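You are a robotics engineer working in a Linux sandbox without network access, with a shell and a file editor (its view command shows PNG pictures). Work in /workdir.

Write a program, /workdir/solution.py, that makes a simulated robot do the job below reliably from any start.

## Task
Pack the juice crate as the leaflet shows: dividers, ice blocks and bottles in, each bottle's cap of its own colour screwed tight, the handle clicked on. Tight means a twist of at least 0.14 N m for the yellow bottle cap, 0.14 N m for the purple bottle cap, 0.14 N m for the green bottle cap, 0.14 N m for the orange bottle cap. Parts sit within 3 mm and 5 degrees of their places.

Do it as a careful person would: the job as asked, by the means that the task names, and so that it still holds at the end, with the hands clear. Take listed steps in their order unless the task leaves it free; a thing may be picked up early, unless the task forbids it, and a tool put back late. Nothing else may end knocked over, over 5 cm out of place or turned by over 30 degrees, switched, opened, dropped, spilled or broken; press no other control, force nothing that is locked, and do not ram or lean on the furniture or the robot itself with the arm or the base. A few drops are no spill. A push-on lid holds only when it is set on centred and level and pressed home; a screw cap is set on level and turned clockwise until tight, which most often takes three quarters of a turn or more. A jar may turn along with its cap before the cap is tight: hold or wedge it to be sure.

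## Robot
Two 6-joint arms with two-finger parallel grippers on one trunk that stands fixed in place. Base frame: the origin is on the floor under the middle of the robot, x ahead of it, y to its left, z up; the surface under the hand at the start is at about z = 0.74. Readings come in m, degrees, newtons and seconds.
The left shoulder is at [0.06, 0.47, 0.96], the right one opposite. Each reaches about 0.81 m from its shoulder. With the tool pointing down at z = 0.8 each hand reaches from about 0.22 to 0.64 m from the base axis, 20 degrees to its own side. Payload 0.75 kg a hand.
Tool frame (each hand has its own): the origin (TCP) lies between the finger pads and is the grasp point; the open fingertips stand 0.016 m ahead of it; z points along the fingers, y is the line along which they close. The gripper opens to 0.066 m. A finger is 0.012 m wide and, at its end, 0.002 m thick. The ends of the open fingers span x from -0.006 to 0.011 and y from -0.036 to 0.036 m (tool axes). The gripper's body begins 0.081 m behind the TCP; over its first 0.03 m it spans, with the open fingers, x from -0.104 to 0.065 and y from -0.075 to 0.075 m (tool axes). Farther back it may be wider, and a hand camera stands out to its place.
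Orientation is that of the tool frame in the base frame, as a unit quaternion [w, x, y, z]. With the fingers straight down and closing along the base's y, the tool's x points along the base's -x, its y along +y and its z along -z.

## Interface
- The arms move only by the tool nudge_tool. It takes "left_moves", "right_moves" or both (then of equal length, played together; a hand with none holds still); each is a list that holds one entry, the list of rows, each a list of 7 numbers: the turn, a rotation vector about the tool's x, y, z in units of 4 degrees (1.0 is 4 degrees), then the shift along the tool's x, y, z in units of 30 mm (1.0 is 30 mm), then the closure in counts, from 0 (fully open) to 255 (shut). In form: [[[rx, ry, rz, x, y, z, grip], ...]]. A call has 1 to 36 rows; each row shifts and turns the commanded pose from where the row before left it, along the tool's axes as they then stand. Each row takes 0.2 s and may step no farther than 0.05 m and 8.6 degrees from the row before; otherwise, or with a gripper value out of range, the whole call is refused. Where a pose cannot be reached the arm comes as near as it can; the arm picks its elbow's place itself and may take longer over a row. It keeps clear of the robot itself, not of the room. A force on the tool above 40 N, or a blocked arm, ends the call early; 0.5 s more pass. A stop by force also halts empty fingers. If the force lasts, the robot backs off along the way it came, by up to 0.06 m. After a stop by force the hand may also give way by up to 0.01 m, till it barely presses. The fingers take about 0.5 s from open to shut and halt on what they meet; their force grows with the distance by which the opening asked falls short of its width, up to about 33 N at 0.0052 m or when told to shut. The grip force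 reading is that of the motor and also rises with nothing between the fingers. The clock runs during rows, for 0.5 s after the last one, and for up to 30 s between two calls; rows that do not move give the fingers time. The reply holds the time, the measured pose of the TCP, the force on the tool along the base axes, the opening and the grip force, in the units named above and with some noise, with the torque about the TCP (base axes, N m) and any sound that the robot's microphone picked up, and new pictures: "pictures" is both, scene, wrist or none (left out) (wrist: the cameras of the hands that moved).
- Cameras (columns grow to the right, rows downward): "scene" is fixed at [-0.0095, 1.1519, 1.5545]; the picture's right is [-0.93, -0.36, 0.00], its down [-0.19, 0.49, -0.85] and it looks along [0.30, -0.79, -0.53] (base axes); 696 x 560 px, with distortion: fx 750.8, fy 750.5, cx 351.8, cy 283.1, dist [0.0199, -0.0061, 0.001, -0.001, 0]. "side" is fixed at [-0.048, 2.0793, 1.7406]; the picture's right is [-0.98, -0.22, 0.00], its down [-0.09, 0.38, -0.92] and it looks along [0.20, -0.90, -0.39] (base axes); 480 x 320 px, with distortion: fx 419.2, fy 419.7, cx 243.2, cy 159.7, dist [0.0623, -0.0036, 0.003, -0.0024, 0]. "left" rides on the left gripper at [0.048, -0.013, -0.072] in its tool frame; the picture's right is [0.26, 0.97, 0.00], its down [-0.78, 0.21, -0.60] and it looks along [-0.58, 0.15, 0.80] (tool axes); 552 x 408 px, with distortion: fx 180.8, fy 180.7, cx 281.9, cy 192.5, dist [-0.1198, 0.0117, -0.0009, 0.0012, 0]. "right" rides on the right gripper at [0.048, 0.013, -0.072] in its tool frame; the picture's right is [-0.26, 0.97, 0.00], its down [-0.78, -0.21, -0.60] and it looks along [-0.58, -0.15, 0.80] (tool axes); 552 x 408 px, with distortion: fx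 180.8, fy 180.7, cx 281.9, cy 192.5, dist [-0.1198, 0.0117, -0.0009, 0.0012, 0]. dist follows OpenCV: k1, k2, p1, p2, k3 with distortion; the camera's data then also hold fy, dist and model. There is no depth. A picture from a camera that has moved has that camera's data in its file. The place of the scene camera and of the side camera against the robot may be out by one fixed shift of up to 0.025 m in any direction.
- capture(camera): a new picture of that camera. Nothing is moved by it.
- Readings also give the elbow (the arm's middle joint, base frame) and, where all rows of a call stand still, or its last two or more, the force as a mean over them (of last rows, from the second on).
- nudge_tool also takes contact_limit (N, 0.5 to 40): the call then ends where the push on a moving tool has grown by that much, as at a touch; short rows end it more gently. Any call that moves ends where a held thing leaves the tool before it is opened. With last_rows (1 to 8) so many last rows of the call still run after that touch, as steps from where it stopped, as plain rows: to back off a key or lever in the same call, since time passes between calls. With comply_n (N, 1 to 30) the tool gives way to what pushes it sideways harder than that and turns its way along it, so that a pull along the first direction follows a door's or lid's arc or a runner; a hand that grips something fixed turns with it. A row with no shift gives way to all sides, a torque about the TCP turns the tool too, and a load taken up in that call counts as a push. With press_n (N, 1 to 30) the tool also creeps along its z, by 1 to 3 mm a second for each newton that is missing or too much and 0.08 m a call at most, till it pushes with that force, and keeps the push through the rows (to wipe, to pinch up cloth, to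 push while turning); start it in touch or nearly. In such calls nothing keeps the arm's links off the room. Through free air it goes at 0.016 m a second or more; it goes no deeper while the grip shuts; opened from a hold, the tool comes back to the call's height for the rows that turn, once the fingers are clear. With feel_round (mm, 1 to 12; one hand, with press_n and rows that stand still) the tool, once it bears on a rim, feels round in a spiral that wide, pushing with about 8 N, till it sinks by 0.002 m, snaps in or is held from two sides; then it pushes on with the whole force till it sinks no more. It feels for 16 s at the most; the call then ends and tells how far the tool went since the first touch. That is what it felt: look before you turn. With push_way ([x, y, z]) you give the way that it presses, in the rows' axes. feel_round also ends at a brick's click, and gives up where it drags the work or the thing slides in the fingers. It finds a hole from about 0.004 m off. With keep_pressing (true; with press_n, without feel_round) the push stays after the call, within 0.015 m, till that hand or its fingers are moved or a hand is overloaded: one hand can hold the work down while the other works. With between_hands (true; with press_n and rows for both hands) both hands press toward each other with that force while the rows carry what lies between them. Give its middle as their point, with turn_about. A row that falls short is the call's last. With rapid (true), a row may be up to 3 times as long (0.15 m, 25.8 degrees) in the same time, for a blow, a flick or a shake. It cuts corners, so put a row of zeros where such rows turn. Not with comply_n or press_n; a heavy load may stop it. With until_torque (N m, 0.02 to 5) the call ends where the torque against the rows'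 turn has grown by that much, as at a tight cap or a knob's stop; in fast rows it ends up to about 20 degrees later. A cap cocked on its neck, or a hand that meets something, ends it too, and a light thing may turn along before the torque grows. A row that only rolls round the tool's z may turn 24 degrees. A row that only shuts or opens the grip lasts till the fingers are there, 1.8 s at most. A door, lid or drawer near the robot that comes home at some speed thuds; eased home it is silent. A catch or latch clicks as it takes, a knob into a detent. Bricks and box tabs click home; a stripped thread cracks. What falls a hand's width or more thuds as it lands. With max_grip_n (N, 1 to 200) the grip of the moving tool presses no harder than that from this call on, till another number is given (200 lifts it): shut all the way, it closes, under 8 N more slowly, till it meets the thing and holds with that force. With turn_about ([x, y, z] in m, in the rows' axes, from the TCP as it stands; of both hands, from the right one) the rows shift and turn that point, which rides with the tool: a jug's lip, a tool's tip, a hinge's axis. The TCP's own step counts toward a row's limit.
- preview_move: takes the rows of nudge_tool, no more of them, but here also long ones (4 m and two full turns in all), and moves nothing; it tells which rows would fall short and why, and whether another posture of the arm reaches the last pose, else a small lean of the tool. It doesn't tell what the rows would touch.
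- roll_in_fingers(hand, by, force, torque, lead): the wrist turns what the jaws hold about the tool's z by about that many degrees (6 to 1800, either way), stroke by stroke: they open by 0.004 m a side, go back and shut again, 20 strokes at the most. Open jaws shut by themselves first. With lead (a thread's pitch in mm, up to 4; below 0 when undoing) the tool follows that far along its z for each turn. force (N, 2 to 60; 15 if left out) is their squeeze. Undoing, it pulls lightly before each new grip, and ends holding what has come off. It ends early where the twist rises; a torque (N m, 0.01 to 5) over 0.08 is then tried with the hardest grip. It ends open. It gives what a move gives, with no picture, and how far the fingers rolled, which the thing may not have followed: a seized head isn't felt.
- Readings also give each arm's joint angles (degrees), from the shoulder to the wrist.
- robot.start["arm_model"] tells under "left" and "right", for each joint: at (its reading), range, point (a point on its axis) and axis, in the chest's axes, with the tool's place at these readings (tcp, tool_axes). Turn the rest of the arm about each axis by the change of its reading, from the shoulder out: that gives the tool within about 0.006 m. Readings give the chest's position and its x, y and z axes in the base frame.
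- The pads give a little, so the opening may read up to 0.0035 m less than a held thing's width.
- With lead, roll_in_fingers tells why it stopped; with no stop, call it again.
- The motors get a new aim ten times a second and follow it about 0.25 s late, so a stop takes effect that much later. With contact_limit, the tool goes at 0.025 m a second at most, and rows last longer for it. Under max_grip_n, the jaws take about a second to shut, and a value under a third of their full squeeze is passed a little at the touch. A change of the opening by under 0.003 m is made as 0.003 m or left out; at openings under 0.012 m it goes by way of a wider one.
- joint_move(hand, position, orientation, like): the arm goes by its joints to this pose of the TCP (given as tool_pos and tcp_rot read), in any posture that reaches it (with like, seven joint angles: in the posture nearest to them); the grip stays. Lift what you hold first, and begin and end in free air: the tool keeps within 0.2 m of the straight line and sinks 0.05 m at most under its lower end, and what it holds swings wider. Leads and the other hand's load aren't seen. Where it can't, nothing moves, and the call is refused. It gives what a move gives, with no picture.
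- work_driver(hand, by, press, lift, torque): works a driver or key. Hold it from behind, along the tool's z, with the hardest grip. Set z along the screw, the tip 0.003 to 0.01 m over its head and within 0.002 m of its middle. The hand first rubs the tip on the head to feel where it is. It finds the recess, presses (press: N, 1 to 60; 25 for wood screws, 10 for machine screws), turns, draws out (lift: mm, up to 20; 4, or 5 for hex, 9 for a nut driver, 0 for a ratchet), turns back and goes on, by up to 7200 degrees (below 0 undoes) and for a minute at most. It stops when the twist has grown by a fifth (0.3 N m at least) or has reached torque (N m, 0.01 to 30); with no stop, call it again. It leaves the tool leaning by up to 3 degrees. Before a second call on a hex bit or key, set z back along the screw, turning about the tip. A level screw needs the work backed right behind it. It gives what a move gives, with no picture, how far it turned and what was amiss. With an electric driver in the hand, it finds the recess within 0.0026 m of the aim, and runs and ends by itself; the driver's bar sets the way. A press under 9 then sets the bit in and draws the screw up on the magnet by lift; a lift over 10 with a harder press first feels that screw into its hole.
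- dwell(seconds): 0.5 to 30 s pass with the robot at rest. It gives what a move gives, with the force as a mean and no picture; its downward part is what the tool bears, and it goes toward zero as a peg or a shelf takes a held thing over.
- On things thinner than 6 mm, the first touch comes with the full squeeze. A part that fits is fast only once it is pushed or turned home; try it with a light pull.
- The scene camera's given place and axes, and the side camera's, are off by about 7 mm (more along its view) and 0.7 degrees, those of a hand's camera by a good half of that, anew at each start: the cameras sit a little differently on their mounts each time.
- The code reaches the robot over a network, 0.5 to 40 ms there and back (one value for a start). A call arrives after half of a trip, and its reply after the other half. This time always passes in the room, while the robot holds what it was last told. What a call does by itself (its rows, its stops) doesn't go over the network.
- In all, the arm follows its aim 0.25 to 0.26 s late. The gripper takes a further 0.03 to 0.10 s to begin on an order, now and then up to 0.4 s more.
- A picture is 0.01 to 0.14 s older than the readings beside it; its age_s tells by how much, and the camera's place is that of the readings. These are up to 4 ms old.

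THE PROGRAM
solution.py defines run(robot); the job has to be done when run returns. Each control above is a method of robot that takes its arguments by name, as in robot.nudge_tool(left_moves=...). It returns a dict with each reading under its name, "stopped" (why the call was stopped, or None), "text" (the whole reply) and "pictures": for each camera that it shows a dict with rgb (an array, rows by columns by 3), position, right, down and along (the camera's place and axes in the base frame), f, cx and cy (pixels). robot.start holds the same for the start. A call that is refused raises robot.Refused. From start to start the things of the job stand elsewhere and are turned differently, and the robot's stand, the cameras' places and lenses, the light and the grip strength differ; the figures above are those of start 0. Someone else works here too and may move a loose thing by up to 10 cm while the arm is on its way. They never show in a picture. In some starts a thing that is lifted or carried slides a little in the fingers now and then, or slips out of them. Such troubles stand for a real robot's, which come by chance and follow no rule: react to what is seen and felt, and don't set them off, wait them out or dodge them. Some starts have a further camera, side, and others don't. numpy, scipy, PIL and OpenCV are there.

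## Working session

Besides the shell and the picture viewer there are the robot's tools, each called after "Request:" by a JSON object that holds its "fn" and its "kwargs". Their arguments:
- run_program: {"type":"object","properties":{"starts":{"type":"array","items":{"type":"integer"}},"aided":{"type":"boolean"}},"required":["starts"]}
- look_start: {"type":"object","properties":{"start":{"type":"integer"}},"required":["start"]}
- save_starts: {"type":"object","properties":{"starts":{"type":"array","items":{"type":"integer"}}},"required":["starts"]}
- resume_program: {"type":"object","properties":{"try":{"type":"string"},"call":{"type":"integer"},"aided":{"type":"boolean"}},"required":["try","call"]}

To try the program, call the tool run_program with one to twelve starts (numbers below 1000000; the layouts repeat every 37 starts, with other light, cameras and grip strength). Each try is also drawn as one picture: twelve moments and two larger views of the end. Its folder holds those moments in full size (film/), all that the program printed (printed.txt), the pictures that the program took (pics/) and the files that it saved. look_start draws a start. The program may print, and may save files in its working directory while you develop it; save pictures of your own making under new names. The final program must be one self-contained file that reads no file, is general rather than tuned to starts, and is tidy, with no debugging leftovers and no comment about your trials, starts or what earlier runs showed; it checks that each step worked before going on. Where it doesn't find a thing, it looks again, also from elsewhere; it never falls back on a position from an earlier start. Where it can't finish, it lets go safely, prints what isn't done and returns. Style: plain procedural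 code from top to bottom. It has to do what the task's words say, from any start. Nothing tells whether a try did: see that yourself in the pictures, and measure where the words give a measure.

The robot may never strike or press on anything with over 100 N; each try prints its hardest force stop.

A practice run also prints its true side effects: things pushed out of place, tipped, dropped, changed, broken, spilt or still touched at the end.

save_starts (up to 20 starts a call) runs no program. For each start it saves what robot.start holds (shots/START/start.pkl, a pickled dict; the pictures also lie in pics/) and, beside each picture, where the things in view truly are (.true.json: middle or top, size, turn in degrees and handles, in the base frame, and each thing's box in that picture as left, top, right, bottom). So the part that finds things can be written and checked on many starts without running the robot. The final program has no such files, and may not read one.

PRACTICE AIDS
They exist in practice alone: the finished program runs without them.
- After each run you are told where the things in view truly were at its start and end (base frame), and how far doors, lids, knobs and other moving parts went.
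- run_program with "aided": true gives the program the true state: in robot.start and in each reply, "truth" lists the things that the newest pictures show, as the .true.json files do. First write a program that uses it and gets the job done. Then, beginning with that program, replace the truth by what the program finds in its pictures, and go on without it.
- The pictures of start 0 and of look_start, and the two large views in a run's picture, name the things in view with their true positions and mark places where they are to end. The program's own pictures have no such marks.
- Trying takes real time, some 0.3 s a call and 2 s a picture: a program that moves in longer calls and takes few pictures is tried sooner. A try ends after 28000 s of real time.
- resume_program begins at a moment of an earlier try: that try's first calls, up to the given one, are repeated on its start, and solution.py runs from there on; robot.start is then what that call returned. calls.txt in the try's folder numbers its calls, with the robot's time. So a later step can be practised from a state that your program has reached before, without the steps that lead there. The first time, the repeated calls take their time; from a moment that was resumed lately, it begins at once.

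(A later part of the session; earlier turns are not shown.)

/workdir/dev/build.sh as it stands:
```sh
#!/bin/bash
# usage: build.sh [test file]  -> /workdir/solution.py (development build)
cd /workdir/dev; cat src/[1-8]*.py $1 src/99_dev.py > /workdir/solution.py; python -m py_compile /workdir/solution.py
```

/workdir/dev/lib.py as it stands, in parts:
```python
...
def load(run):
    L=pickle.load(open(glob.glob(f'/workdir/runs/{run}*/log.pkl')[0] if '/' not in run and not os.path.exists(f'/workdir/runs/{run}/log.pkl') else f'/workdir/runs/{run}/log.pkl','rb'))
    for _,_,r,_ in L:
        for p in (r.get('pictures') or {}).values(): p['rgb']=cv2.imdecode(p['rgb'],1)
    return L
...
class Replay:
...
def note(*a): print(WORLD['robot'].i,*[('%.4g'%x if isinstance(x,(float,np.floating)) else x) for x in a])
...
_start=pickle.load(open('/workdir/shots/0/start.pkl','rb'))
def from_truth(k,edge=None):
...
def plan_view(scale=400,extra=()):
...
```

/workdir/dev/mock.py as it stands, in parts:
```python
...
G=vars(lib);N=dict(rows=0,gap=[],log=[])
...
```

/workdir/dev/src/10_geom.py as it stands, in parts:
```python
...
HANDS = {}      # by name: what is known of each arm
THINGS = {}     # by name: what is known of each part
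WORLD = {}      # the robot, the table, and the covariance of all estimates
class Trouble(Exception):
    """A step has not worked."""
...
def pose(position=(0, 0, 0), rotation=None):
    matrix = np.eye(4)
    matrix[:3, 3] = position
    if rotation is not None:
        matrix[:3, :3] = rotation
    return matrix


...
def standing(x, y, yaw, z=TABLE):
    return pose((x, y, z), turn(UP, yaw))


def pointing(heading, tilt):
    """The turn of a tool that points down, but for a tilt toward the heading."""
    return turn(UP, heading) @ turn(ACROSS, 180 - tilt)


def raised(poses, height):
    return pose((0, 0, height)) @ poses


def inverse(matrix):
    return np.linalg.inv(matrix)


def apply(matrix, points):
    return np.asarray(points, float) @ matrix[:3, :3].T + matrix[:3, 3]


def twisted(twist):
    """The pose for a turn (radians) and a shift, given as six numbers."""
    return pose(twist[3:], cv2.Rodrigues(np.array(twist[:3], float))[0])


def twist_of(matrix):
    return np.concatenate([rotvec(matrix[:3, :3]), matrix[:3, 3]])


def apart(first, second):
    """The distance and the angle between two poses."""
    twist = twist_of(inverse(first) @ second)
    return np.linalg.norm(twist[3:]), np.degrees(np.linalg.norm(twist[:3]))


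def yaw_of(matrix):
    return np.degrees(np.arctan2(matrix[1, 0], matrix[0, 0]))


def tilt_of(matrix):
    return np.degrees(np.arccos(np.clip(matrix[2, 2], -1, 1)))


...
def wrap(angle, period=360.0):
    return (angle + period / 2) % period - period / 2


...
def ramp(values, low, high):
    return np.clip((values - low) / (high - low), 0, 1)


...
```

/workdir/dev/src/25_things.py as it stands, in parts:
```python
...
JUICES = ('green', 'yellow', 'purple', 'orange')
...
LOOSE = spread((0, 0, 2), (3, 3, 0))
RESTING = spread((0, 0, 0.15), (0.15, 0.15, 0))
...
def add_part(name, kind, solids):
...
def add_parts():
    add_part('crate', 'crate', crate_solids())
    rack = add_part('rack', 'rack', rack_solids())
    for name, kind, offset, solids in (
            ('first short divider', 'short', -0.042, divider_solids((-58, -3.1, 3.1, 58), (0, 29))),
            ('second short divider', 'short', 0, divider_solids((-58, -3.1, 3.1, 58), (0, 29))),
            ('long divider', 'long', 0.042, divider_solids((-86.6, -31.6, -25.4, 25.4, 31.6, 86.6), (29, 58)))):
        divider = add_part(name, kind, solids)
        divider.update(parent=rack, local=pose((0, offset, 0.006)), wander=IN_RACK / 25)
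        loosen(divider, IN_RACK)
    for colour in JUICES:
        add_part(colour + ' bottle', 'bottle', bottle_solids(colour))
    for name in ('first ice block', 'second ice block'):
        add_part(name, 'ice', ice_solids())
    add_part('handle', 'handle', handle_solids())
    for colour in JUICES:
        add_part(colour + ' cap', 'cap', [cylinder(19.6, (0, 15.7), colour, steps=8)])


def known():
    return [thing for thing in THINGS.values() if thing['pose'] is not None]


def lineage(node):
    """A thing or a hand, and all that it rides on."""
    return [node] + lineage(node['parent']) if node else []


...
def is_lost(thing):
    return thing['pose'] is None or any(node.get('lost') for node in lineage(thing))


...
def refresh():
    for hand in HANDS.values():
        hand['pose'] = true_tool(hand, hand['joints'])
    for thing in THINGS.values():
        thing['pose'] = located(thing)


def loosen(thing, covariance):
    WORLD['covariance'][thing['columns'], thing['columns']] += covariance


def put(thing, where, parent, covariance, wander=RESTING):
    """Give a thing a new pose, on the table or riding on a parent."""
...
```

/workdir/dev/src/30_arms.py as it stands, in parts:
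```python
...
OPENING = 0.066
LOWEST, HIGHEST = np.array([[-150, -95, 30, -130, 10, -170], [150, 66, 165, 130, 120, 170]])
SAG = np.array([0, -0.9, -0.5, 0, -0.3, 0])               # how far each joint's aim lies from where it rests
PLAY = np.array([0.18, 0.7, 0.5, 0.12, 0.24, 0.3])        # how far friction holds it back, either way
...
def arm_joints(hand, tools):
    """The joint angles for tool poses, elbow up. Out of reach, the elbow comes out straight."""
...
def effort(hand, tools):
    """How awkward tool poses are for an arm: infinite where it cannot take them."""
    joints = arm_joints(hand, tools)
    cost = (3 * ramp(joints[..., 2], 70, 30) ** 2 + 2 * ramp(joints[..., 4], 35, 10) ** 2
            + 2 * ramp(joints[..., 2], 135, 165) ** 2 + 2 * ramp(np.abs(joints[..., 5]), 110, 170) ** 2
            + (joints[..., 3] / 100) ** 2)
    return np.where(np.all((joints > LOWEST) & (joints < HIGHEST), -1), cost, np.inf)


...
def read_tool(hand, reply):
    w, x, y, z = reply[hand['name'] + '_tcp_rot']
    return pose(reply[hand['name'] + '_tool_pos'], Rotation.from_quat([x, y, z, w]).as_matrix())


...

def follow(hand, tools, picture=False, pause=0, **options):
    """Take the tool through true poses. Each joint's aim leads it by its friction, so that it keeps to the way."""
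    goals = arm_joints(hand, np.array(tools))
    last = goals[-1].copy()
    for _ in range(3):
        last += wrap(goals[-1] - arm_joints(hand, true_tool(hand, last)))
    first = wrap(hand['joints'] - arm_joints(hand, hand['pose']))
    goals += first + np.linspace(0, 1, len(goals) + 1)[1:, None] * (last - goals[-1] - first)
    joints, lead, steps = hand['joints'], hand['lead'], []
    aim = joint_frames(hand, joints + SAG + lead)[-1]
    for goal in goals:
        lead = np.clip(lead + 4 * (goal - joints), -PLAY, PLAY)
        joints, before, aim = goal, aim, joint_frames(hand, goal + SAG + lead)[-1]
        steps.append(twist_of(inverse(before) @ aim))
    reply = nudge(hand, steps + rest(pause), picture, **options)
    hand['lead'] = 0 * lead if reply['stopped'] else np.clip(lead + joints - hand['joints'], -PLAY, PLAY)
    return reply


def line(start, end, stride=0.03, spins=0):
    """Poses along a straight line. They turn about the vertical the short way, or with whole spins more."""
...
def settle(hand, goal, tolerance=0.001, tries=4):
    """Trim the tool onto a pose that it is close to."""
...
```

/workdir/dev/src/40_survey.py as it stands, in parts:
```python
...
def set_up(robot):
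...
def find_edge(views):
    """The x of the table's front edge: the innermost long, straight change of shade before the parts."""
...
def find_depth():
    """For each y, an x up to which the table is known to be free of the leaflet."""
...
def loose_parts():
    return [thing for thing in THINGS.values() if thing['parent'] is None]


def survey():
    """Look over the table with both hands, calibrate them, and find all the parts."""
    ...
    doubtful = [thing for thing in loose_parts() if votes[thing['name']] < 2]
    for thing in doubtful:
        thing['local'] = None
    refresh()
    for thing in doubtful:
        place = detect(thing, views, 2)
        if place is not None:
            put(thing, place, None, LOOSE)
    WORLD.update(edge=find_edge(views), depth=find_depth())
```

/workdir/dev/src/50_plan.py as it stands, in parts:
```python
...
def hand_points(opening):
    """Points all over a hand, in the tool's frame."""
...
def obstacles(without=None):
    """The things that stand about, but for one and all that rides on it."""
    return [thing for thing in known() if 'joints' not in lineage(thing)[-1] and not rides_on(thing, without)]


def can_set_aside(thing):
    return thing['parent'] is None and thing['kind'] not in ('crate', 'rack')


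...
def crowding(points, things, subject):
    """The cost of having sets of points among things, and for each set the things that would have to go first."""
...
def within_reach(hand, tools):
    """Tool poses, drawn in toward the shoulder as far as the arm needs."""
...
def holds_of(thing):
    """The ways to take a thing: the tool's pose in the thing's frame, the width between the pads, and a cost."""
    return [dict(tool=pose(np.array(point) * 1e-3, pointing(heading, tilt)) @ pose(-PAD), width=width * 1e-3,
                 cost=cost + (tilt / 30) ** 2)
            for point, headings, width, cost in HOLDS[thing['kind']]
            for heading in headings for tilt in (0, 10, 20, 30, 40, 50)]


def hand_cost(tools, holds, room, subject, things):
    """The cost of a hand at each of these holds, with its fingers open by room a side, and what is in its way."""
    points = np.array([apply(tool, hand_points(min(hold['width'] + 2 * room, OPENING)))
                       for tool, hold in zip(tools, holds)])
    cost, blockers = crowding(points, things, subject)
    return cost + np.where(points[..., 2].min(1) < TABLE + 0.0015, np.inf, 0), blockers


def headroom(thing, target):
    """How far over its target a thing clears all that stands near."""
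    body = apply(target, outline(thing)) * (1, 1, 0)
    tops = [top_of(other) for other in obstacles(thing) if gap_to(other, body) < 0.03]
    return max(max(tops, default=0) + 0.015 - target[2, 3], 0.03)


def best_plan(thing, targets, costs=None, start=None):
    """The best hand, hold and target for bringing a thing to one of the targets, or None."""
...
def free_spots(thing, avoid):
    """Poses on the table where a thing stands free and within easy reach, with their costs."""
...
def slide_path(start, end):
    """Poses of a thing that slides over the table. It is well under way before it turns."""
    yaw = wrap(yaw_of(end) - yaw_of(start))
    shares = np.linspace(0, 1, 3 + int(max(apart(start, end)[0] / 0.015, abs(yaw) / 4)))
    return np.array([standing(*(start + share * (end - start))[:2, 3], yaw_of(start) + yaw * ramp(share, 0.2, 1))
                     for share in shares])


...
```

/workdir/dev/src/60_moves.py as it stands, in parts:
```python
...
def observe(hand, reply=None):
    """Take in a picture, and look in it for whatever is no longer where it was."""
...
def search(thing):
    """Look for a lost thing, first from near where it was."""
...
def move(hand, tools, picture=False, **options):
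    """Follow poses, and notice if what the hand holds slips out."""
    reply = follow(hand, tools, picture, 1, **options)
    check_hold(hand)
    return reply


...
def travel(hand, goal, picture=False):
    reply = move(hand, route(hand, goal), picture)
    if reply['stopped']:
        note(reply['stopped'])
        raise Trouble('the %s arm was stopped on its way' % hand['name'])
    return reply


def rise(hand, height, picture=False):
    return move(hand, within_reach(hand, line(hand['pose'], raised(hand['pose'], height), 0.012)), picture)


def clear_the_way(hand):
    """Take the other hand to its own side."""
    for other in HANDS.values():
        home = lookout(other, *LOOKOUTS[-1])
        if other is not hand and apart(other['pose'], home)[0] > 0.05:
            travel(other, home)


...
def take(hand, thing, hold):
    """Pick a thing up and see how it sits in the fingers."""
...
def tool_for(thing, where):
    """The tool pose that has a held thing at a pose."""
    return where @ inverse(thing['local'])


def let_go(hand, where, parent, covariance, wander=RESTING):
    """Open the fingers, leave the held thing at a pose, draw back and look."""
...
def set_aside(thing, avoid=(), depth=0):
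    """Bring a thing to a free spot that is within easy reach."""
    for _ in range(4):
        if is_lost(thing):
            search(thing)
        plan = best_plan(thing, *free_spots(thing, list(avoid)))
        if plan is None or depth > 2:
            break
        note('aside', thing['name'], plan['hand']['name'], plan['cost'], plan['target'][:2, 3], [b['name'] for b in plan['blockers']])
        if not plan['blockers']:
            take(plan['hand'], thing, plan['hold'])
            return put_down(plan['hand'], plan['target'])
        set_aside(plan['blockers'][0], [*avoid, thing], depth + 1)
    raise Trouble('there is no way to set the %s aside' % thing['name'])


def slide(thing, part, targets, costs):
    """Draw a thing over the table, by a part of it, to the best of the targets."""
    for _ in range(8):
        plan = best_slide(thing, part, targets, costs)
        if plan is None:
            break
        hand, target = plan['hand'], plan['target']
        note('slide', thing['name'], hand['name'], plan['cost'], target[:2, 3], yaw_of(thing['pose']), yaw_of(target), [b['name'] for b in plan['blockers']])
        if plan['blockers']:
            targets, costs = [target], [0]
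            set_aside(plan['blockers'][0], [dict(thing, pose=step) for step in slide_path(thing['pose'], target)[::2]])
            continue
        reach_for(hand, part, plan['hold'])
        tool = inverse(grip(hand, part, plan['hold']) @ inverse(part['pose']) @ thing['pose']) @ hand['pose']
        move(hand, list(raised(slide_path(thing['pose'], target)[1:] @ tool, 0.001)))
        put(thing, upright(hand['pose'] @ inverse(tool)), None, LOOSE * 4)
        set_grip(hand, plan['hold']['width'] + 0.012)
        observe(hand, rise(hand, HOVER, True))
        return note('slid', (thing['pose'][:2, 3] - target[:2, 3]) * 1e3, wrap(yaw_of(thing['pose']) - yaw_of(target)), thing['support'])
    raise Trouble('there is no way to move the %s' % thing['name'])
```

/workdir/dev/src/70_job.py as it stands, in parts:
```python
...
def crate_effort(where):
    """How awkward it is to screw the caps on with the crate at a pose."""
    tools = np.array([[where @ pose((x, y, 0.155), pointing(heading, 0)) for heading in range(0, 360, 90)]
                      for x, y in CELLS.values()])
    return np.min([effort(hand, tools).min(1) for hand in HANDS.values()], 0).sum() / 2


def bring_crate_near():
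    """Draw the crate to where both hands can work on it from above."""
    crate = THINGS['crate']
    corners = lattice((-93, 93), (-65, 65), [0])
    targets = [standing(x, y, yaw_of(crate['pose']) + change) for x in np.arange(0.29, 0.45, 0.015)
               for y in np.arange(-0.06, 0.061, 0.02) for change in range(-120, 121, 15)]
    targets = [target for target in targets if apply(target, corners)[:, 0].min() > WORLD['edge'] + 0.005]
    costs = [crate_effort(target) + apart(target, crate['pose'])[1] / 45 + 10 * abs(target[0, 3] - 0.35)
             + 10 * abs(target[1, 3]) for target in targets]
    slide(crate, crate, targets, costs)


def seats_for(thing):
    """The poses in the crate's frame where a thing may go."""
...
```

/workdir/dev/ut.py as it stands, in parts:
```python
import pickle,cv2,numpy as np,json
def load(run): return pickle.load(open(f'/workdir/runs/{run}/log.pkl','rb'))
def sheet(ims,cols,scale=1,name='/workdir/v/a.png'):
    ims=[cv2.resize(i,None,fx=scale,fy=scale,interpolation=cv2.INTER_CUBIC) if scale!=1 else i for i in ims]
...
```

```bash
cd /workdir/dev; python - <<'E'
p='/workdir/dev/src/30_arms.py';s=open(p).read()
s=s.replace('''def follow(hand, tools, picture=False, pause=0, **options):
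    """Take the tool through true poses. Each joint's aim leads it by its friction, so that it keeps to the way."""''','''def follow(hand, tools, picture=False, pause=0, touching=False, **options):
    """Take the tool through true poses. Each joint's aim leads it by its friction, so that it keeps to the way.
    While the tool is touching something, what it falls short by is a push, which the next call takes back."""''')
s=s.replace('''    hand['lead'] = 0 * lead if reply['stopped'] else np.clip(lead + joints - hand['joints'], -PLAY, PLAY)
''','''    lead = 0 * lead if reply['stopped'] else lead + joints - hand['joints']
    hand['lead'] = lead if touching else np.clip(lead, -PLAY, PLAY)
''')
open(p,'w').write(s)
E
cat >> src/70_job.py <<'E'


def dividers_in_rack():
    return [thing for thing in known() if thing['parent'] is THINGS['rack']]


def bring_rack_near():
    """Draw the rack nearer, by one of its dividers, if another is out of reach."""
    rack, dividers = THINGS['rack'], dividers_in_rack()
    shifts = np.arange(-0.105, 0.106, 0.015)
    targets = [rack['pose'] @ pose((0, shift, 0)) for shift in shifts]
    costs = 30 * np.abs(shifts) + 2 * (np.abs(shifts) > 0.001)
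    for divider in dividers:
        seats = [THINGS['crate']['pose'] @ seat for seat in seats_for(divider)]
        plans = [best_plan(divider, seats, start=target @ divider['local']) for target in targets]
        costs += [plan['cost'] if plan else np.inf for plan in plans]
    if abs(shifts[costs.argmin()]) > 0.001:
        way = np.sign(shifts[costs.argmin()])
        nearest = max(dividers, key=lambda divider: way * divider['local'][1, 3])
        slide(rack, nearest, targets, np.where(shifts * way > 0.001, costs, np.inf))


def return_rack():
    """Push the empty rack back to its place with both fingertips."""
    rack, home = THINGS['rack'], WORLD['rack home']
    for _ in range(5):
        if is_lost(rack):
            search(rack)
        shift = (inverse(rack['pose']) @ home)[1, 3]
        if abs(shift) < 0.025:
            return
        way = np.sign(shift)
        tool = pose((0, -way * 0.0623, 0.009), pointing(way * 90, 20)) @ pose((0.0015, 0, -0.016))
        start, end = (rack['pose'] @ pose((0, offset, 0)) @ tool for offset in (-way * 0.008, shift - way * 0.005))
        hand = min(HANDS.values(), key=lambda hand: np.linalg.norm(hand['shoulder'] - start[:3, 3]))
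        blockers = crowding(apply(start, hand_points(OPENING))[None], obstacles(rack), None)[1][0]
        note('return rack', shift, [b['name'] for b in blockers])
        if blockers:
            set_aside(blockers[0])
            continue
        clear_the_way(hand)
        hand['opening'] = OPENING
        observe(hand, travel(hand, raised(start, 0.03), True))
        move(hand, within_reach(hand, line(hand['pose'], start, 0.008) + line(start, end, 0.008)), contact_limit=20)
        pushed = (inverse(rack['pose']) @ hand['pose'] @ inverse(tool))[1, 3]
        put(rack, rack['pose'] @ pose((0, way * max(way * pushed, 0), 0)), None, LOOSE * 4)
        observe(hand, move(hand, line(hand['pose'], raised(start, 0.05), 0.015), True))
    raise Trouble('the rack is not back in its place')


def plan_for(thing, base, seats):
    """A plan for bringing a thing to one of its seats on a base, after clearing what stands in the way."""
    fetched = False
    for _ in range(8):
        for needed in (thing, base):
            if is_lost(needed):
                search(lineage(needed)[-1])
        plan = best_plan(thing, [base['pose'] @ seat for seat in seats])
        note('plan', thing['name'], plan and (plan['hand']['name'], round(plan['cost'], 1), round(180 - tilt_of(plan['hold']['tool'])), [b['name'] for b in plan['blockers']]))
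        if plan and plan['blockers']:
            set_aside(plan['blockers'][0], [thing])
        elif can_set_aside(thing) and not fetched and (plan is None or plan['cost'] > 5):
            set_aside(thing)
            fetched = True
        elif plan:
            return plan['hand'], plan['hold'], inverse(base['pose']) @ plan['target']
        else:
            break
    raise Trouble('there is no way to bring the %s to its place' % thing['name'])


def misfit(thing, where):
    """How far, at most, the foot of a thing lies beside its place at a pose."""
    foot = thing['shape']['points'][thing['shape']['points'][:, 2] < 0.004]
    return np.linalg.norm((apply(thing['pose'], foot) - apply(where, foot))[:, :2], axis=1).max()


def line_up(hand, base, seat, height, tolerance):
    """Hold a thing at a height over its seat, till a picture shows it there."""
    thing = hand['held']
    for attempt in range(6):
        if is_lost(base):
            raise Trouble('the %s is not where it was' % base['name'])
        goal = raised(tool_for(thing, base['pose'] @ seat), height)
        off = misfit(thing, base['pose'] @ seat)
        note('line up', off * 1e3, twist_of(inverse(base['pose'] @ seat) @ thing['pose']) * ([57.3] * 3 + [1e3] * 3), thing['support'], base['support'])
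        if attempt and off < tolerance * (1 + attempt / 6) and abs(goal[2, 3] - hand['pose'][2, 3]) < 0.004:
            return
        move(hand, line(hand['pose'], goal, 0.012))
        settle(hand, goal, tolerance / 2, 2)
        observe(hand)
    raise Trouble('the %s does not come into line' % thing['name'])


def bring_over(thing, base, seats):
    """Pick a thing up and carry it over one of its seats."""
    hand, hold, seat = plan_for(thing, base, seats)
    take(hand, thing, hold)
    target = base['pose'] @ seat
    loosen(lineage(base)[-1], LOOSE)
    observe(hand, travel(hand, raised(tool_for(thing, target), headroom(thing, target)), True))
    return hand, seat
E
cat > t9.py <<'E'
from mock import *
N['show']=('aside','return rack') if len(sys.argv)>3 else ('aside','slide','plan','return rack')
def note2(*a):
    if a[0]=='plan' and (a[2] is None or a[2][1]>3.5): N['log'].append('%s %s'%(a[1],a[2] and a[2][:3]))
    if a[0]=='aside' and not a[5]: N['log'].append('aside '+a[1])
    if a[0]=='slid': N['log'].append('slid')
    if a[0]=='return rack': N['log'].append('return %.2f'%a[1])
G['note']=note2
def simple(thing,base,seats):
    hand,seat=bring_over(thing,base,seats);move(hand,line(hand['pose'],tool_for(thing,base['pose']@seat)));let_go(hand,base['pose']@seat,base,RESTING);thing['packed']=True
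for k in map(int,sys.argv[1:]):
    from_truth(k);N['log']=[];t=time.time();crate=THINGS['crate'];WORLD['rack home']=THINGS['rack']['pose']
    try:
        bring_crate_near();N['log'].append('%s %.0f'%(crate['pose'][:2,3],yaw_of(crate['pose'])));bring_rack_near()
        for x in THINGS.values():
            if x['kind'] in('short','long','ice','bottle'): simple(x,crate,seats_for(x))
            if x['kind']=='long': return_rack()
        for c in JUICES: simple(THINGS[c+' cap'],THINGS[c+' bottle'],[standing(0,0,a,0.112) for a in range(0,360,30)])
        simple(THINGS['handle'],crate,seats_for(THINGS['handle']))
    except Trouble as e: N['log'].append('TROUBLE '+str(e))
    print(k,'%.0fs'%(time.time()-t),' | '.join(N['log']))
E
python t9.py 0 1 2 3 4 5 6 7 8 9 > /tmp/a & python t9.py 10 11 12 13 14 15 16 17 18 19 > /tmp/b; wait; cat /tmp/a /tmp/b | cut -c1-420
```

```text
0 6s slid | [0.35 0.06] -179 | second ice block None | aside second ice block | second ice block None | TROUBLE there is no way to bring the second ice block to its place
1 7s slid | [ 0.43 -0.  ] 95 | second ice block None | aside second ice block | second ice block None | TROUBLE there is no way to bring the second ice block to its place
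2 7s slid | [0.43 0.02] -102 | second ice block None | aside second ice block | second ice block None | TROUBLE there is no way to bring the second ice block to its place
3 6s aside green bottle | aside purple cap | slid | [ 0.37 -0.06] -72 | second short divider None | TROUBLE there is no way to bring the second short divider to its place
4 6s slid | [0.44 0.  ] 90 | second ice block None | aside second ice block | second ice block None | TROUBLE there is no way to bring the second ice block to its place
5 10s aside first ice block | slid | [ 0.36 -0.06] 149 | second short divider ('left', np.float64(4.7), 40) | second ice block None | aside second ice block | second ice block None | TROUBLE there is no way to bring the second ice block to its place
6 7s slid | [ 0.41 -0.  ] 87 | slid | return 0.11 | aside handle | return 0.11 | second ice block None | aside second ice block | second ice block None | TROUBLE there is no way to bring the second ice block to its place
7 7s slid | [0.44 0.  ] -91 | second short divider ('left', np.float64(4.4), 20) | second ice block None | aside second ice block | second ice block None | TROUBLE there is no way to bring the second ice block to its place
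8 6s aside purple cap | aside orange cap | slid | [0.4  0.02] 99 | slid | return 0.05 | aside second ice block | return 0.05 | aside second ice block | return 0.05 | aside second ice block | return 0.05 | aside second ice block | return 0.05 | aside second ice block | TROUBLE the rack is not back in its place
9 6s slid | [ 0.35 -0.06] -90 | second short divider ('left', np.float64(4.1), 30) | purple bottle ('right', np.float64(5.3), 50) | aside purple bottle | second ice block None | aside second ice block | second ice block None | TROUBLE there is no way to bring the second ice block to its place
10 5s slid | [ 0.36 -0.06] -26 | second short divider ('left', np.float64(3.9), 40) | second ice block None | aside second ice block | second ice block None | TROUBLE there is no way to bring the second ice block to its place
11 5s slid | [0.37 0.02] -88 | green bottle ('right', np.float64(4.6), 50) | purple bottle ('left', np.float64(4.7), 50) | second ice block None | aside second ice block | second ice block None | TROUBLE there is no way to bring the second ice block to its place
12 7s slid | [0.44 0.  ] 89 | second ice block None | aside second ice block | second ice block None | TROUBLE there is no way to bring the second ice block to its place
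13 10s aside first ice block | aside green cap | aside purple cap | slid | [ 0.38 -0.06] -16 | slid | return 0.08 | aside handle | return 0.08 | second ice block None | aside second ice block | second ice block None | TROUBLE there is no way to bring the second ice block to its place
14 10s aside purple cap | slid | [0.33 0.02] 4 | second ice block None | aside second ice block | second ice block None | TROUBLE there is no way to bring the second ice block to its place
15 5s slid | [ 0.35 -0.  ] -101 | first ice block ('right', np.float64(3.7), 30) | second ice block None | aside second ice block | second ice block None | TROUBLE there is no way to bring the second ice block to its place
16 4s aside first ice block | aside second ice block | slid | [ 0.41 -0.06] -59 | TROUBLE there is no way to move the rack
17 6s slid | [ 0.38 -0.  ] 105 | second ice block None | aside second ice block | second ice block None | TROUBLE there is no way to bring the second ice block to its place
18 8s aside first ice block | slid | [0.38 0.06] -156 | second ice block None | aside second ice block | second ice block None | TROUBLE there is no way to bring the second ice block to its place
19 6s aside green cap | slid | [ 0.36 -0.04] -95 | second ice block None | aside second ice block | second ice block None | TROUBLE there is no way to bring the second ice block to its place
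```

```bash
cd /workdir/dev; cat > t10.py <<'E'
from mock import *
def cost_at(x,y,yaw):
    from_truth(11)
    for t in loose_parts(): t['local']=None
    crate=THINGS['crate'];put(crate,standing(x,y,yaw),None,LOOSE);out=[]
    order=['first short divider','second short divider','long divider','first ice block','second ice block']+[c+' bottle' for c in JUICES]+['handle']
    for n in order:
        t=THINGS[n];hand=HANDS['right' if t['kind']=='bottle' else 'left'];holds=holds_of(t);tools=np.array([h['tool'] for h in holds]);best=(np.inf,None)
        t['parent']=None;t['local']=standing(2,2,0);refresh()
        for s in seats_for(t):
            tg=crate['pose']@s;pl=tg@tools
            c=effort(hand,pl)+effort(hand,raised(pl,headroom(t,tg)))/4+[h['cost'] for h in holds]+hand_cost(pl,holds,0.004,None,obstacles(t))[0]
            if c.min()<best[0] or best[1] is None: best=(c.min(),s)
        put(t,crate['pose']@best[1],crate,RESTING);t['packed']=True;out.append(best[0])
    return max(out[:3]),max(out[3:5]),max(out[5:9]),out[9],crate_effort(crate['pose'])
for yaw in map(int,sys.argv[1:]):
    for x in (0.31,0.35,0.38,0.41):
        print(yaw,x,' | '.join('%5.2f: '%y+' '.join('%3.1f'%c for c in cost_at(x,y,yaw)) for y in (-0.03,0,0.03)))
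E
python t10.py 90 75 105 > /tmp/a & python t10.py 0 45 135 > /tmp/b; wait; cat /tmp/a /tmp/b
```

```text
90 0.31 -0.03: 1.5 0.8 0.5 0.5 0.0 |  0.00: 0.8 0.3 0.6 0.2 0.0 |  0.03: 0.6 0.1 1.1 0.1 0.0
90 0.35 -0.03: 2.1 1.4 0.6 0.7 0.2 |  0.00: 1.2 0.6 1.0 0.5 0.0 |  0.03: 0.7 0.2 1.3 0.2 0.2
90 0.38 -0.03: 2.6 1.8 0.9 1.1 0.6 |  0.00: 1.5 0.9 1.2 0.6 0.3 |  0.03: 0.9 0.4 1.9 0.4 0.6
90 0.41 -0.03: 3.3 2.6 1.1 1.4 inf |  0.00: 2.0 1.4 1.6 1.1 1.0 |  0.03: 1.2 0.7 2.1 0.6 inf
75 0.31 -0.03: 1.1 0.6 0.5 0.6 0.1 |  0.00: 0.7 0.2 0.6 0.3 0.0 |  0.03: 0.6 0.1 1.1 0.1 0.0
75 0.35 -0.03: 1.3 1.0 0.6 1.1 0.5 |  0.00: 0.9 0.5 1.0 0.6 0.1 |  0.03: 0.7 0.2 1.3 0.2 0.1
75 0.38 -0.03: 1.6 1.3 0.9 1.5 1.4 |  0.00: 1.1 0.7 1.2 0.9 0.4 |  0.03: 0.7 0.4 1.9 0.6 0.4
75 0.41 -0.03: 1.9 1.7 1.1 2.3 inf |  0.00: 1.3 1.2 1.6 1.4 1.4 |  0.03: 0.9 0.6 2.1 0.9 1.3
105 0.31 -0.03: 2.6 1.1 0.5 0.5 0.0 |  0.00: 1.1 0.3 0.6 0.2 0.0 |  0.03: 0.6 0.0 1.1 0.1 0.1
105 0.35 -0.03: 4.2 2.0 0.5 0.6 0.1 |  0.00: 1.8 0.7 1.0 0.5 0.1 |  0.03: 0.9 0.2 1.3 0.2 0.5
105 0.38 -0.03: inf 3.2 0.8 0.9 0.4 |  0.00: 2.5 1.3 1.1 0.5 0.4 |  0.03: 1.2 0.5 1.7 0.3 1.4
105 0.41 -0.03: inf 5.3 1.1 1.1 1.3 |  0.00: 3.6 2.1 1.4 0.8 1.4 |  0.03: 1.8 0.9 2.1 0.5 inf
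0 0.31 -0.03: 0.8 0.5 0.5 1.1 0.5 |  0.00: 0.7 0.2 0.6 0.4 0.2 |  0.03: 0.6 0.1 1.1 0.2 0.5
0 0.35 -0.03: 1.1 0.8 0.6 1.6 inf |  0.00: 0.7 0.5 1.0 0.8 1.0 |  0.03: 0.7 0.2 1.2 0.3 inf
0 0.38 -0.03: 1.3 1.2 0.9 2.1 inf |  0.00: 1.0 0.6 1.2 1.1 2.7 |  0.03: 0.7 0.4 1.7 0.6 inf
0 0.41 -0.03: 1.8 1.5 1.1 2.6 inf |  0.00: 1.2 1.1 1.6 1.5 inf |  0.03: 1.0 0.6 2.1 0.8 inf
45 0.31 -0.03: 0.7 0.5 0.5 1.5 0.4 |  0.00: 0.6 0.2 0.8 0.6 0.2 |  0.03: 0.6 0.1 1.2 0.1 0.0
45 0.35 -0.03: 1.3 0.7 0.7 3.4 1.3 |  0.00: 0.7 0.5 1.1 1.5 0.8 |  0.03: 0.6 0.2 1.6 0.5 0.2
45 0.38 -0.03: 2.6 1.0 1.0 inf inf |  0.00: 0.9 0.5 1.3 3.4 inf |  0.03: 0.7 0.4 2.3 1.3 0.8
45 0.41 -0.03: inf 1.2 1.1 inf inf |  0.00: 2.2 0.8 1.7 inf inf |  0.03: 0.7 0.5 2.5 4.6 inf
135 0.31 -0.03: 2.0 0.9 0.2 0.5 0.0 |  0.00: 1.0 0.3 0.5 0.2 0.2 |  0.03: 0.6 0.0 0.9 0.1 0.4
135 0.35 -0.03: 4.3 2.1 0.5 0.6 0.2 |  0.00: 2.0 0.7 0.6 0.5 0.8 |  0.03: 1.0 0.2 1.1 0.2 1.3
135 0.38 -0.03: inf 5.4 0.5 0.9 0.8 |  0.00: 4.1 1.6 0.9 0.5 inf |  0.03: 1.7 0.5 1.2 0.3 inf
135 0.41 -0.03: inf inf 0.7 1.1 inf |  0.00: inf 5.6 1.1 0.7 inf |  0.03: 4.2 1.3 1.6 0.5 inf
```

```bash
cd /workdir/dev; python - <<'E'
p='/workdir/dev/src/70_job.py';s=open(p).read()
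s=s.replace("""    costs = [crate_effort(target) + apart(target, crate['pose'])[1] / 45 + 10 * abs(target[0, 3] - 0.35)
             + 10 * abs(target[1, 3]) for target in targets]
    slide(crate, crate, targets, costs)
""","""    slide(crate, crate, targets, [crate_effort(target) + apart(target, crate['pose'])[1] / 45 for target in targets])
""")
s=s.replace('''    """How awkward it is to screw the caps on with the crate at a pose."""''','''    """How awkward the work is with the crate at a pose. It is easiest close by, with a long side to the robot."""''')
s=s.replace("""    return np.min([effort(hand, tools).min(1) for hand in HANDS.values()], 0).sum() / 2
""","""    screwing = np.min([effort(hand, tools).min(1) for hand in HANDS.values()], 0).sum()
    return (screwing + 60 * max(where[0, 3] - 0.35, 0) + (abs(where[1, 3] - 0.01) / 0.015) ** 2
            + min(abs(wrap(yaw_of(where) - 82, 180)) / 18, 1.7) ** 2)
""")
s=s.replace("for y in np.arange(-0.06, 0.061, 0.02) for change in range(-120, 121, 15)]","for y in np.arange(-0.035, 0.056, 0.015) for change in range(-120, 121, 15)]")
s=s.replace("set_aside(blockers[0])","set_aside(blockers[0], [zone(start)])")
s=s.replace("set_aside(plan['blockers'][0], [thing])","set_aside(plan['blockers'][0], [zone(thing['pose']), zone(plan['target'])])")
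s=s.replace("    if abs(shifts[costs.argmin()]) > 0.001:","    if np.isfinite(costs.min()) and abs(shifts[costs.argmin()]) > 0.001:")
open(p,'w').write(s)
p='/workdir/dev/src/60_moves.py';s=open(p).read()
s=s.replace("set_aside(plan['blockers'][0], [*avoid, thing], depth + 1)","set_aside(plan['blockers'][0], [*avoid, zone(thing['pose']), zone(plan['target'])], depth + 1)")
s=s.replace("""            set_aside(plan['blockers'][0], [dict(thing, pose=step) for step in slide_path(thing['pose'], target)[::2]])
""","""            path = slide_path(thing['pose'], target)[::-2]
            tool = inverse(thing['pose']) @ part['pose'] @ plan['hold']['tool']
            set_aside(plan['blockers'][0], [dict(thing, pose=step) for step in path] + [zone(step @ tool) for step in path])
""")
s=s.replace("free_spots(thing, list(avoid))","free_spots(thing, [*avoid, *WORLD['kept free']])")
open(p,'w').write(s)
p='/workdir/dev/src/50_plan.py';s=open(p).read()
s=s.replace('''def can_set_aside(thing):''','''def zone(where):
    """A patch of the table that a hand will need."""
    return dict(kind='zone', pose=standing(*where[:2, 3], 0), blocks=[(0, 0, 85, 85, 85, 100)])


def can_set_aside(thing):''')
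open(p,'w').write(s)
p='/workdir/dev/src/25_things.py';s=open(p).read()
a=s.index("    for colour in JUICES:\n        add_part(colour + ' bottle'");b=s.index("    for name in ('first ice block'");c=s.index("    add_part('handle'")
s=s[:a]+s[b:c]+s[a:b]+s[c:]
open(p,'w').write(s)
p='/workdir/dev/t9.py';s=open(p).read()
s=s.replace("WORLD['rack home']=THINGS['rack']['pose']","WORLD['kept free']=[dict(THINGS['rack'])]").replace("a[2][:3]","'%s %.1f %d'%a[2][:3]")
open(p,'w').write(s)
p='/workdir/dev/src/70_job.py';s=open(p).read()
s=s.replace("WORLD['rack home']","WORLD['kept free'][0]['pose']")
open(p,'w').write(s)
E
python t9.py 0 1 2 3 4 5 6 7 8 9 > /tmp/a & python t9.py 10 11 12 13 14 15 16 17 18 19 > /tmp/b; wait; cat /tmp/a /tmp/b | cut -c1-420
```

```text
0 8s aside yellow cap | slid | [0.35 0.01] -104
1 7s aside purple cap | slid | [0.32 0.01] 80
2 7s slid | [0.43 0.01] -102
3 10s aside green bottle | aside purple cap | slid | [ 0.35 -0.  ] -177
4 8s aside purple cap | aside orange cap | slid | [0.36 0.01] 90 | slid | return 0.06 | aside first ice block | return 0.06
5 11s aside first ice block | aside orange cap | slid | [0.37 0.01] 74
6 8s aside second ice block | slid | [0.34 0.01] 87 | slid | return 0.11 | aside second ice block | return 0.11 | aside handle | return 0.11
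7 8s aside first ice block | slid | [0.41 0.01] -91
8 8s aside purple cap | aside orange cap | slid | [0.4  0.02] 99 | slid | return 0.05 | aside second ice block | return 0.05
9 8s aside first ice block | slid | [0.32 0.01] -90 | purple bottle right 5.1 50 | aside purple bottle
10 7s slid | [0.38 0.01] -101 | GAP 2 crate green cap
11 6s slid | [0.37 0.01] -88 | green bottle right 4.7 50 | purple bottle left 4.8 50
12 7s aside orange cap | slid | [0.32 0.01] 89
13 12s aside first ice block | aside second ice block | aside green cap | aside purple cap | slid | [0.35 0.01] -91 | slid | return 0.08 | aside handle | return 0.08
14 10s aside purple cap | slid | [0.32 0.01] 4
15 7s slid | [0.35 0.01] -101
16 9s aside first ice block | aside second ice block | aside green cap | slid | [0.37 0.01] -89 | purple bottle right 5.5 50 | aside purple bottle
17 7s slid | [0.4  0.01] 90
18 10s aside first ice block | aside orange bottle | slid | [0.35 0.01] 84
19 6s aside green cap | slid | [ 0.4 -0. ] -95 | purple cap None | TROUBLE there is no way to set the purple cap aside
```

```bash
cd /workdir/dev; cat > t11.py <<'E'
from mock import *
ims=[]
for k in (19,11,6,13):
    from_truth(k);ims.append(plan_view(450))
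    if k==19: print(THINGS['purple cap']['pose'][:2,3],THINGS['crate']['pose'][:2,3])
sheet(ims,2)
from_truth(19);t=THINGS['purple cap'];holds=holds_of(t);P=t['pose']@np.array([h['tool'] for h in holds]);c=hand_cost(P,holds,0.008,t,obstacles())[0]
for h in HANDS.values(): e=effort(h,P);print(np.isfinite(e).sum(),np.isfinite(c).sum(),(e+c).min(), np.isfinite(c.reshape(-1,6)).sum(0),np.isfinite(e.reshape(-1,6)).sum(0))
E
python t11.py
```

```text
[ 0.65 -0.06] [0.5  0.02]
0 80 inf [22 24 24  6  2  2] [0 0 0 0 0 0]
0 80 inf [22 24 24  6  2  2] [0 0 0 0 0 0]
```

View /workdir/v/a.png

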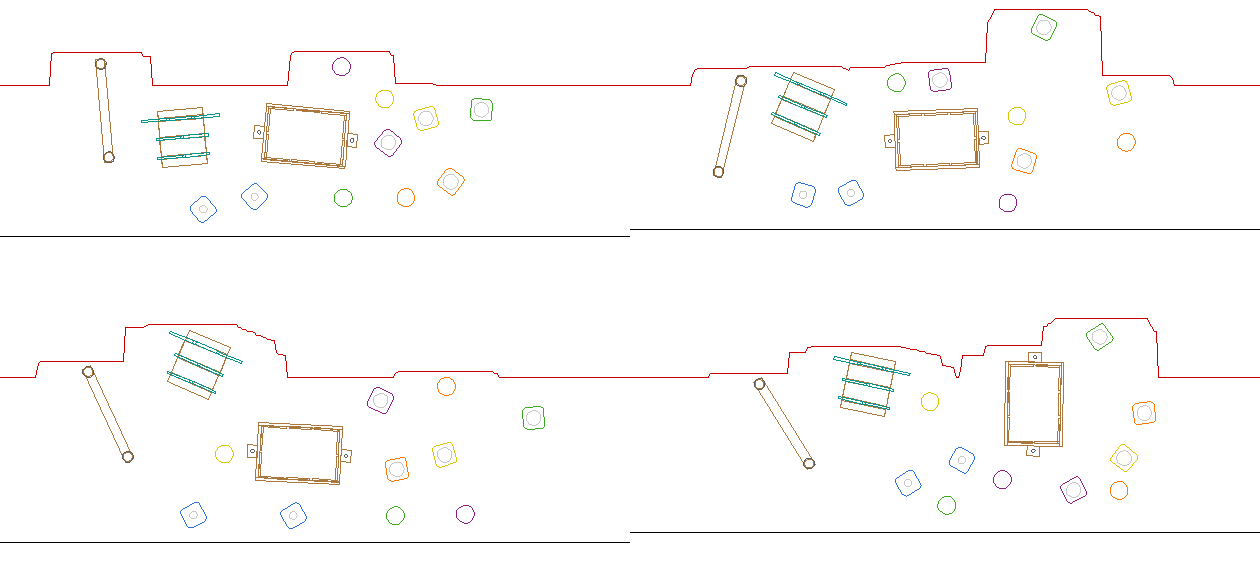

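```bash
cd /workdir/dev; python - <<'E'
from mock import *
print([lib._start['arm_model']['left'][k] for k in ('range','at')])
D={}
for k in range(20):
    from_truth(k)
    for t in loose_parts(): D.setdefault(t['kind'],[]).append(min(np.linalg.norm(t['pose'][:2,3]-h['shoulder'][:2]) for h in HANDS.values()))
np.set_printoptions(precision=3)
for k,v in D.items(): print(k,np.sort(v)[::-1][:8],min(v))
E
```

```text
[[[-175.0, 175.0], [-104.0, 70.0], [0.0, 0.0], [2.0, 178.0], [-175.0, 175.0], [-105.0, 126.0], [-175.0, 175.0]], [60.38, 14.77, 0.0, 70.87, 0.1, 95.32, 60.19]]
crate [0.688 0.688 0.688 0.661 0.657 0.651 0.641 0.631] 0.5376296215797637
rack [0.616 0.612 0.582 0.576 0.576 0.575 0.537 0.535] 0.4455008529733697
ice [0.674 0.633 0.597 0.573 0.566 0.547 0.53  0.527] 0.2430312942812098
bottle [0.743 0.74  0.726 0.724 0.693 0.685 0.683 0.675] 0.2343736546628055
handle [0.561 0.517 0.51  0.506 0.494 0.494 0.47  0.468] 0.3143145080965879
cap [0.721 0.678 0.663 0.661 0.653 0.645 0.625 0.608] 0.22947551067597602
```

```bash
cd /workdir/dev; python - <<'E'
p='/workdir/dev/src/30_arms.py';s=open(p).read()
s=s.replace("[[-150, -95, 30, -130, 10, -170], [150, 66, 165, 130, 120, 170]]","[[-150, -95, 30, -130, 8, -170], [150, 69.5, 165, 130, 120, 170]]")
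s=s.replace("            + (joints[..., 3] / 100) ** 2)","            + 2 * ramp(joints[..., 1], 62, 70) ** 2 + (joints[..., 3] / 100) ** 2)")
open(p,'w').write(s)
p='/workdir/dev/src/50_plan.py';s=open(p).read()
s=s.replace("(0, 10, 20, 30, 40, 50)","(0, 10, 20, 30, 38, 45, 51)")
open(p,'w').write(s)
p='/workdir/dev/src/40_survey.py';s=open(p).read()
s=s.replace("    WORLD.update(edge=find_edge(views), depth=find_depth())","    WORLD.update(edge=find_edge(views), depth=find_depth())\n    WORLD['kept free'] = [dict(THINGS['rack'])]")
open(p,'w').write(s)
E
python t9.py 19 11
cat > x2.py <<'E'

def run(robot):
    set_up(robot); survey()
    bring_crate_near(); bring_rack_near()
    crate = THINGS['crate']; thing = THINGS['first short divider']
    hand, seat = bring_over(thing, crate, seats_for(thing))
    entry = RIM - FLOOR
    for dx, dy in ((0, 0), (0, 0), (0, 1), (0, -1), (0, 2), (1.5, 0), (0, 0)):
        s = seat @ pose((dx * 1e-3, dy * 1e-3, 0))
        line_up(hand, crate, s, entry + 0.005, 0.0008)
        goal = tool_for(thing, crate['pose'] @ s)
        r = move(hand, line(hand['pose'], raised(goal, entry - 0.008), 0.003), True, touching=True)
        observe(hand, r)
        note('PROBE', dx, dy, twist_of(inverse(crate['pose'] @ seat) @ thing['pose']) * ([57.3] * 3 + [1e3] * 3), hand['force'], r['stopped'])
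        rise(hand, 0.014)
        observe(hand)
E
./build.sh x2.py
```

```text
19 8s aside green cap | slid | [ 0.4 -0. ] -95 | purple cap right 5.5 45 | aside purple cap
11 7s slid | [0.37 0.01] -88 | green bottle right 4.7 45 | purple bottle left 4.9 51
```

Request:
{"fn": "run_program", "kwargs": {"starts": [0], "aided": true}}

```text
start 0: the program ran to its end; ended at 208 s after 132 calls; force stops 0; side effects: jc cross0 is still touched; picture: runs/006_start0/film.png
truly, at the start (base frame, m): juice crate middle [0.516, -0.005, 0.78], turned -179.0 degrees; short divider middle [0.463, 0.234, 0.775], turned -105.0 degrees; short divider middle [0.504, 0.223, 0.775], turned -105.0 degrees; long divider middle [0.544, 0.211, 0.775], turned -105.0 degrees; ice block middle [0.533, 0.524, 0.792], turned -147.0 degrees; ice block middle [0.309, 0.42, 0.792], turned 22.0 degrees; lemon juice bottle middle [0.514, -0.182, 0.8], turned 7.0 degrees; beetroot juice bottle middle [0.403, -0.352, 0.8], turned -16.0 degrees; apple juice bottle middle [0.591, -0.408, 0.8], turned -127.0 degrees; carrot juice bottle middle [0.33, -0.298, 0.8], turned -168.0 degrees; yellow bottle cap middle [0.319, -0.062, 0.748], turned 84.0 degrees; purple bottle cap middle [0.399, -0.191, 0.748], turned 66.0 degrees; green bottle cap middle [0.359, 0.22, 0.748], turned -174.0 degrees; orange bottle cap middle [0.479, -0.404, 0.748], turned 169.0 degrees; carrying handle middle [0.566, 0.362, 0.804], turned -7.0 degrees; divider rack middle [0.504, 0.223, 0.751], turned -105.0 degrees
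truly, at the end (base frame, m): juice crate middle [0.349, 0.019, 0.78], turned -104.0 degrees; short divider middle [0.356, 0.048, 0.836], turned -14.0 degrees; short divider middle [0.503, 0.223, 0.775], turned -105.0 degrees; long divider middle [0.544, 0.212, 0.775], turned -105.0 degrees; ice block middle [0.533, 0.524, 0.792], turned -147.0 degrees; ice block middle [0.309, 0.42, 0.792], turned 22.0 degrees; lemon juice bottle middle [0.514, -0.182, 0.8], turned 7.0 degrees; beetroot juice bottle middle [0.403, -0.352, 0.8], turned -16.0 degrees; apple juice bottle middle [0.591, -0.408, 0.8], turned -127.0 degrees; carrot juice bottle middle [0.33, -0.298, 0.8], turned -168.0 degrees; yellow bottle cap middle [0.357, -0.464, 0.748], turned 84.0 degrees; purple bottle cap middle [0.399, -0.191, 0.748], turned 66.0 degrees; green bottle cap middle [0.359, 0.22, 0.748], turned -174.0 degrees; orange bottle cap middle [0.479, -0.404, 0.748], turned 169.0 degrees; carrying handle middle [0.566, 0.362, 0.804], turned -7.0 degrees; divider rack middle [0.503, 0.223, 0.751], turned -106.0 degrees
calls 134 wall 174
```

```bash
cd /workdir/runs/006_start0; cut -c1-170 notes.txt
```

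```text
12 41s slide crate right 8.31 [0.35 0.01] 1.217 76.22 ['yellow cap']
12 41s aside yellow cap right 1.338 [ 0.36 -0.47] []
13 51s reach yellow cap right support 0.8993 39.72 off 0.5143 0.08478
16 55s down [ 0.46 -1.14  3.  ] None
19 58s grip 37.4 [0.11 1.58 1.69]
20 59s lifted 1 26.77 [-0.01  0.23 -0.03] [-0.52 -0.54  0.58]
22 69s put down yellow cap [-0.73  0.01 -0.16] 0.1991
24 71s slide crate right 0.9456 [0.35 0.01] 1.115 76.22 []
25 77s reach crate right support 0.9888 92.68 off 0.8838 0.02315
27 81s down [ 1.28 -0.32  0.37] None
28 82s grip 9.6 [ 1.57 -0.5   1.43]
31 90s slid [ 2.46 -2.26] -0.8499 0.9905
31 90s plan first short divider ('left', np.float64(0.6), 0, [])
33 100s reach first short divider left support 0.9054 107.4 off 0.467 0.1102
35 103s down [ 0.02 -2.04  4.15] None
38 107s grip 3.8 [-0.07 -0.11 -0.08]
39 108s lifted 0.9981 63.91 [-0.03 -0.32  0.05] [0.51 0.01 0.33]
40 113s line up 1.66 [ 0.1  -0.29  0.    1.62 -0.35 87.36] 0.5592 0.9884
44 117s line up 3.564 [ 0.34  0.3   0.17 -1.97  2.79 58.85] 0.4852 0.9583
48 121s line up 1.7 [-0.29 -0.03  0.36  0.79 -1.13 63.26] 0.4971 0.9877
52 124s line up 0.6202 [-0.06 -0.05  0.14  0.41 -0.32 63.09] 0.4235 0.984
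53 126s PROBE 0 0 [-0.11 -0.06 -0.31 -0.63  0.3  51.62] [ 0.1 -0.3  0.7] None
55 128s line up 1.889 [ 0.28  0.29 -0.42 -0.85  1.26 64.02] 0.5066 0.9814
59 132s line up 1.705 [-0.3   0.15 -0.03  0.28 -1.65 63.81] 0.4618 0.988
63 136s line up 3.115 [-0.19 -0.4   0.13  2.57 -1.62 66.08] 0.4974 0.9511
67 140s line up 1.09 [ 0.17 -0.07  0.18 -0.59  0.73 63.24] 0.4828 0.9878
68 142s PROBE 0 0 [ 0.1  -0.22 -0.4   0.62  0.89 48.66] [ 0.7 -1.6  0.4] None
70 144s line up 0.5235 [ 0.19  0.01 -0.38  0.25  0.07 61.17] 0.4359 0.9687
74 147s line up 2.073 [ 0.02 -0.37 -0.36  0.75 -1.56 63.85] 0.4304 0.9756
78 151s line up 1.36 [-0.14 -0.15 -0.27  0.62 -0.94 64.19] 0.4377 0.9874
82 155s line up 1.593 [-0.27 -0.22 -0.22 -0.06 -1.37 62.36] 0.4917 0.9756
86 158s line up 0.8639 [ 0.14  0.02  0.25  0.03  0.61 62.46] 0.4485 0.9814
87 160s PROBE 0 1 [ 0.05  0.18 -0.25  0.72  0.8  50.68] [ 0.3 -0.3  0.9] None
89 162s line up 2.054 [ 0.06  0.44 -0.26  0.71  1.66 63.27] 0.4594 0.9578
93 166s line up 2.468 [-0.13  0.11  0.17  1.69 -1.62 65.7 ] 0.4789 0.9716
97 170s line up 0.5461 [ 0.13 -0.39  0.2  -0.27  0.27 63.38] 0.4451 0.9757
98 172s PROBE 0 -1 [-0.44 -0.56  0.13  1.84 -0.98 57.65] [-1.1  2.7  6.8] None
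100 174s line up 2.384 [-0.47 -0.73 -0.14  1.05 -2.01 72.03] 0.5126 0.9768
104 178s line up 0.7217 [ 0.12  0.04  0.22 -0.44  0.34 62.43] 0.4851 0.9642
105 180s PROBE 0 2 [ 0.45  0.28 -0.25 -0.8   1.05 47.92] [ 1.  -1.5  1.8] None
107 182s line up 3.107 [ 1.01  0.89 -0.15 -2.75  1.3  56.45] 0.4828 0.8151
111 186s line up 1.408 [-0.22  0.01 -0.14  1.05 -0.8  63.66] 0.5211 0.9814
115 189s line up 1.175 [ 0.14 -0.26  0.04  1.09 -0.38 64.51] 0.5245 0.9938
118 192s line up 0.6693 [ 0.02 -0.1  -0.04  0.47  0.43 62.91] 0.514 0.9707
119 194s PROBE 1.5 0 [ 0.   -0.2  -0.03  1.25  0.14 50.59] [ 1.  -0.2  1.4] None
121 196s line up 0.8575 [ 0.14 -0.02 -0.12 -0.49  0.58 62.52] 0.4919 0.9752
125 200s line up 1.135 [-0.13 -0.22  0.28  1.07 -0.05 64.73] 0.5097 0.9834
129 204s line up 0.4411 [-0.02  0.11  0.03 -0.11  0.4  64.05] 0.4679 0.9939
130 206s PROBE 0 0 [ 0.17  0.4   0.03 -0.4   0.72 49.1 ] [ 0.  -0.6  0.4] None
```

```bash
cd /workdir/dev; cat > t12.py <<'E'
from lib import *
L=load(sys.argv[1]);set_up(Replay(L));h=HANDS['left']
cmd=read_tool(h,L[0][2]);prev=None;D=[]
for i,(m,kw,r,st) in enumerate(L[1:-1],1):
    if 'left_moves' in kw:
        for row in kw['left_moves'][0]: cmd=cmd@twisted(np.r_[np.radians(np.array(row[:3])*4),np.array(row[3:6])*.03])
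        jc=arm_joints(h,cmd);jr=arm_joints(h,read_tool(h,r))
        if prev is not None and i>39: D.append(np.r_[jc-prev[0],jr-prev[1],jc-jr])
        prev=jc,jr
D=np.array(D)
import matplotlib;matplotlib.use('Agg');import matplotlib.pyplot as plt
f,a=plt.subplots(2,3,figsize=(11,6))
for j,ax in enumerate(a.ravel()):
    ax.plot(np.clip(D[:,6+j],-1,1),D[:,12+j],'.');ax.set_title('J%d: aim-reading vs move'%(j+1));ax.grid()
plt.tight_layout();plt.savefig('/workdir/v/a.png',dpi=80)
E
python t12.py 006_start0 && echo ok
```

```text
Traceback (most recent call last):
  File "/workdir/dev/t12.py", line 11, in <module>
    import matplotlib;matplotlib.use('Agg');import matplotlib.pyplot as plt
    ^^^^^^^^^^^^^^^^^
ModuleNotFoundError: No module named 'matplotlib'
```

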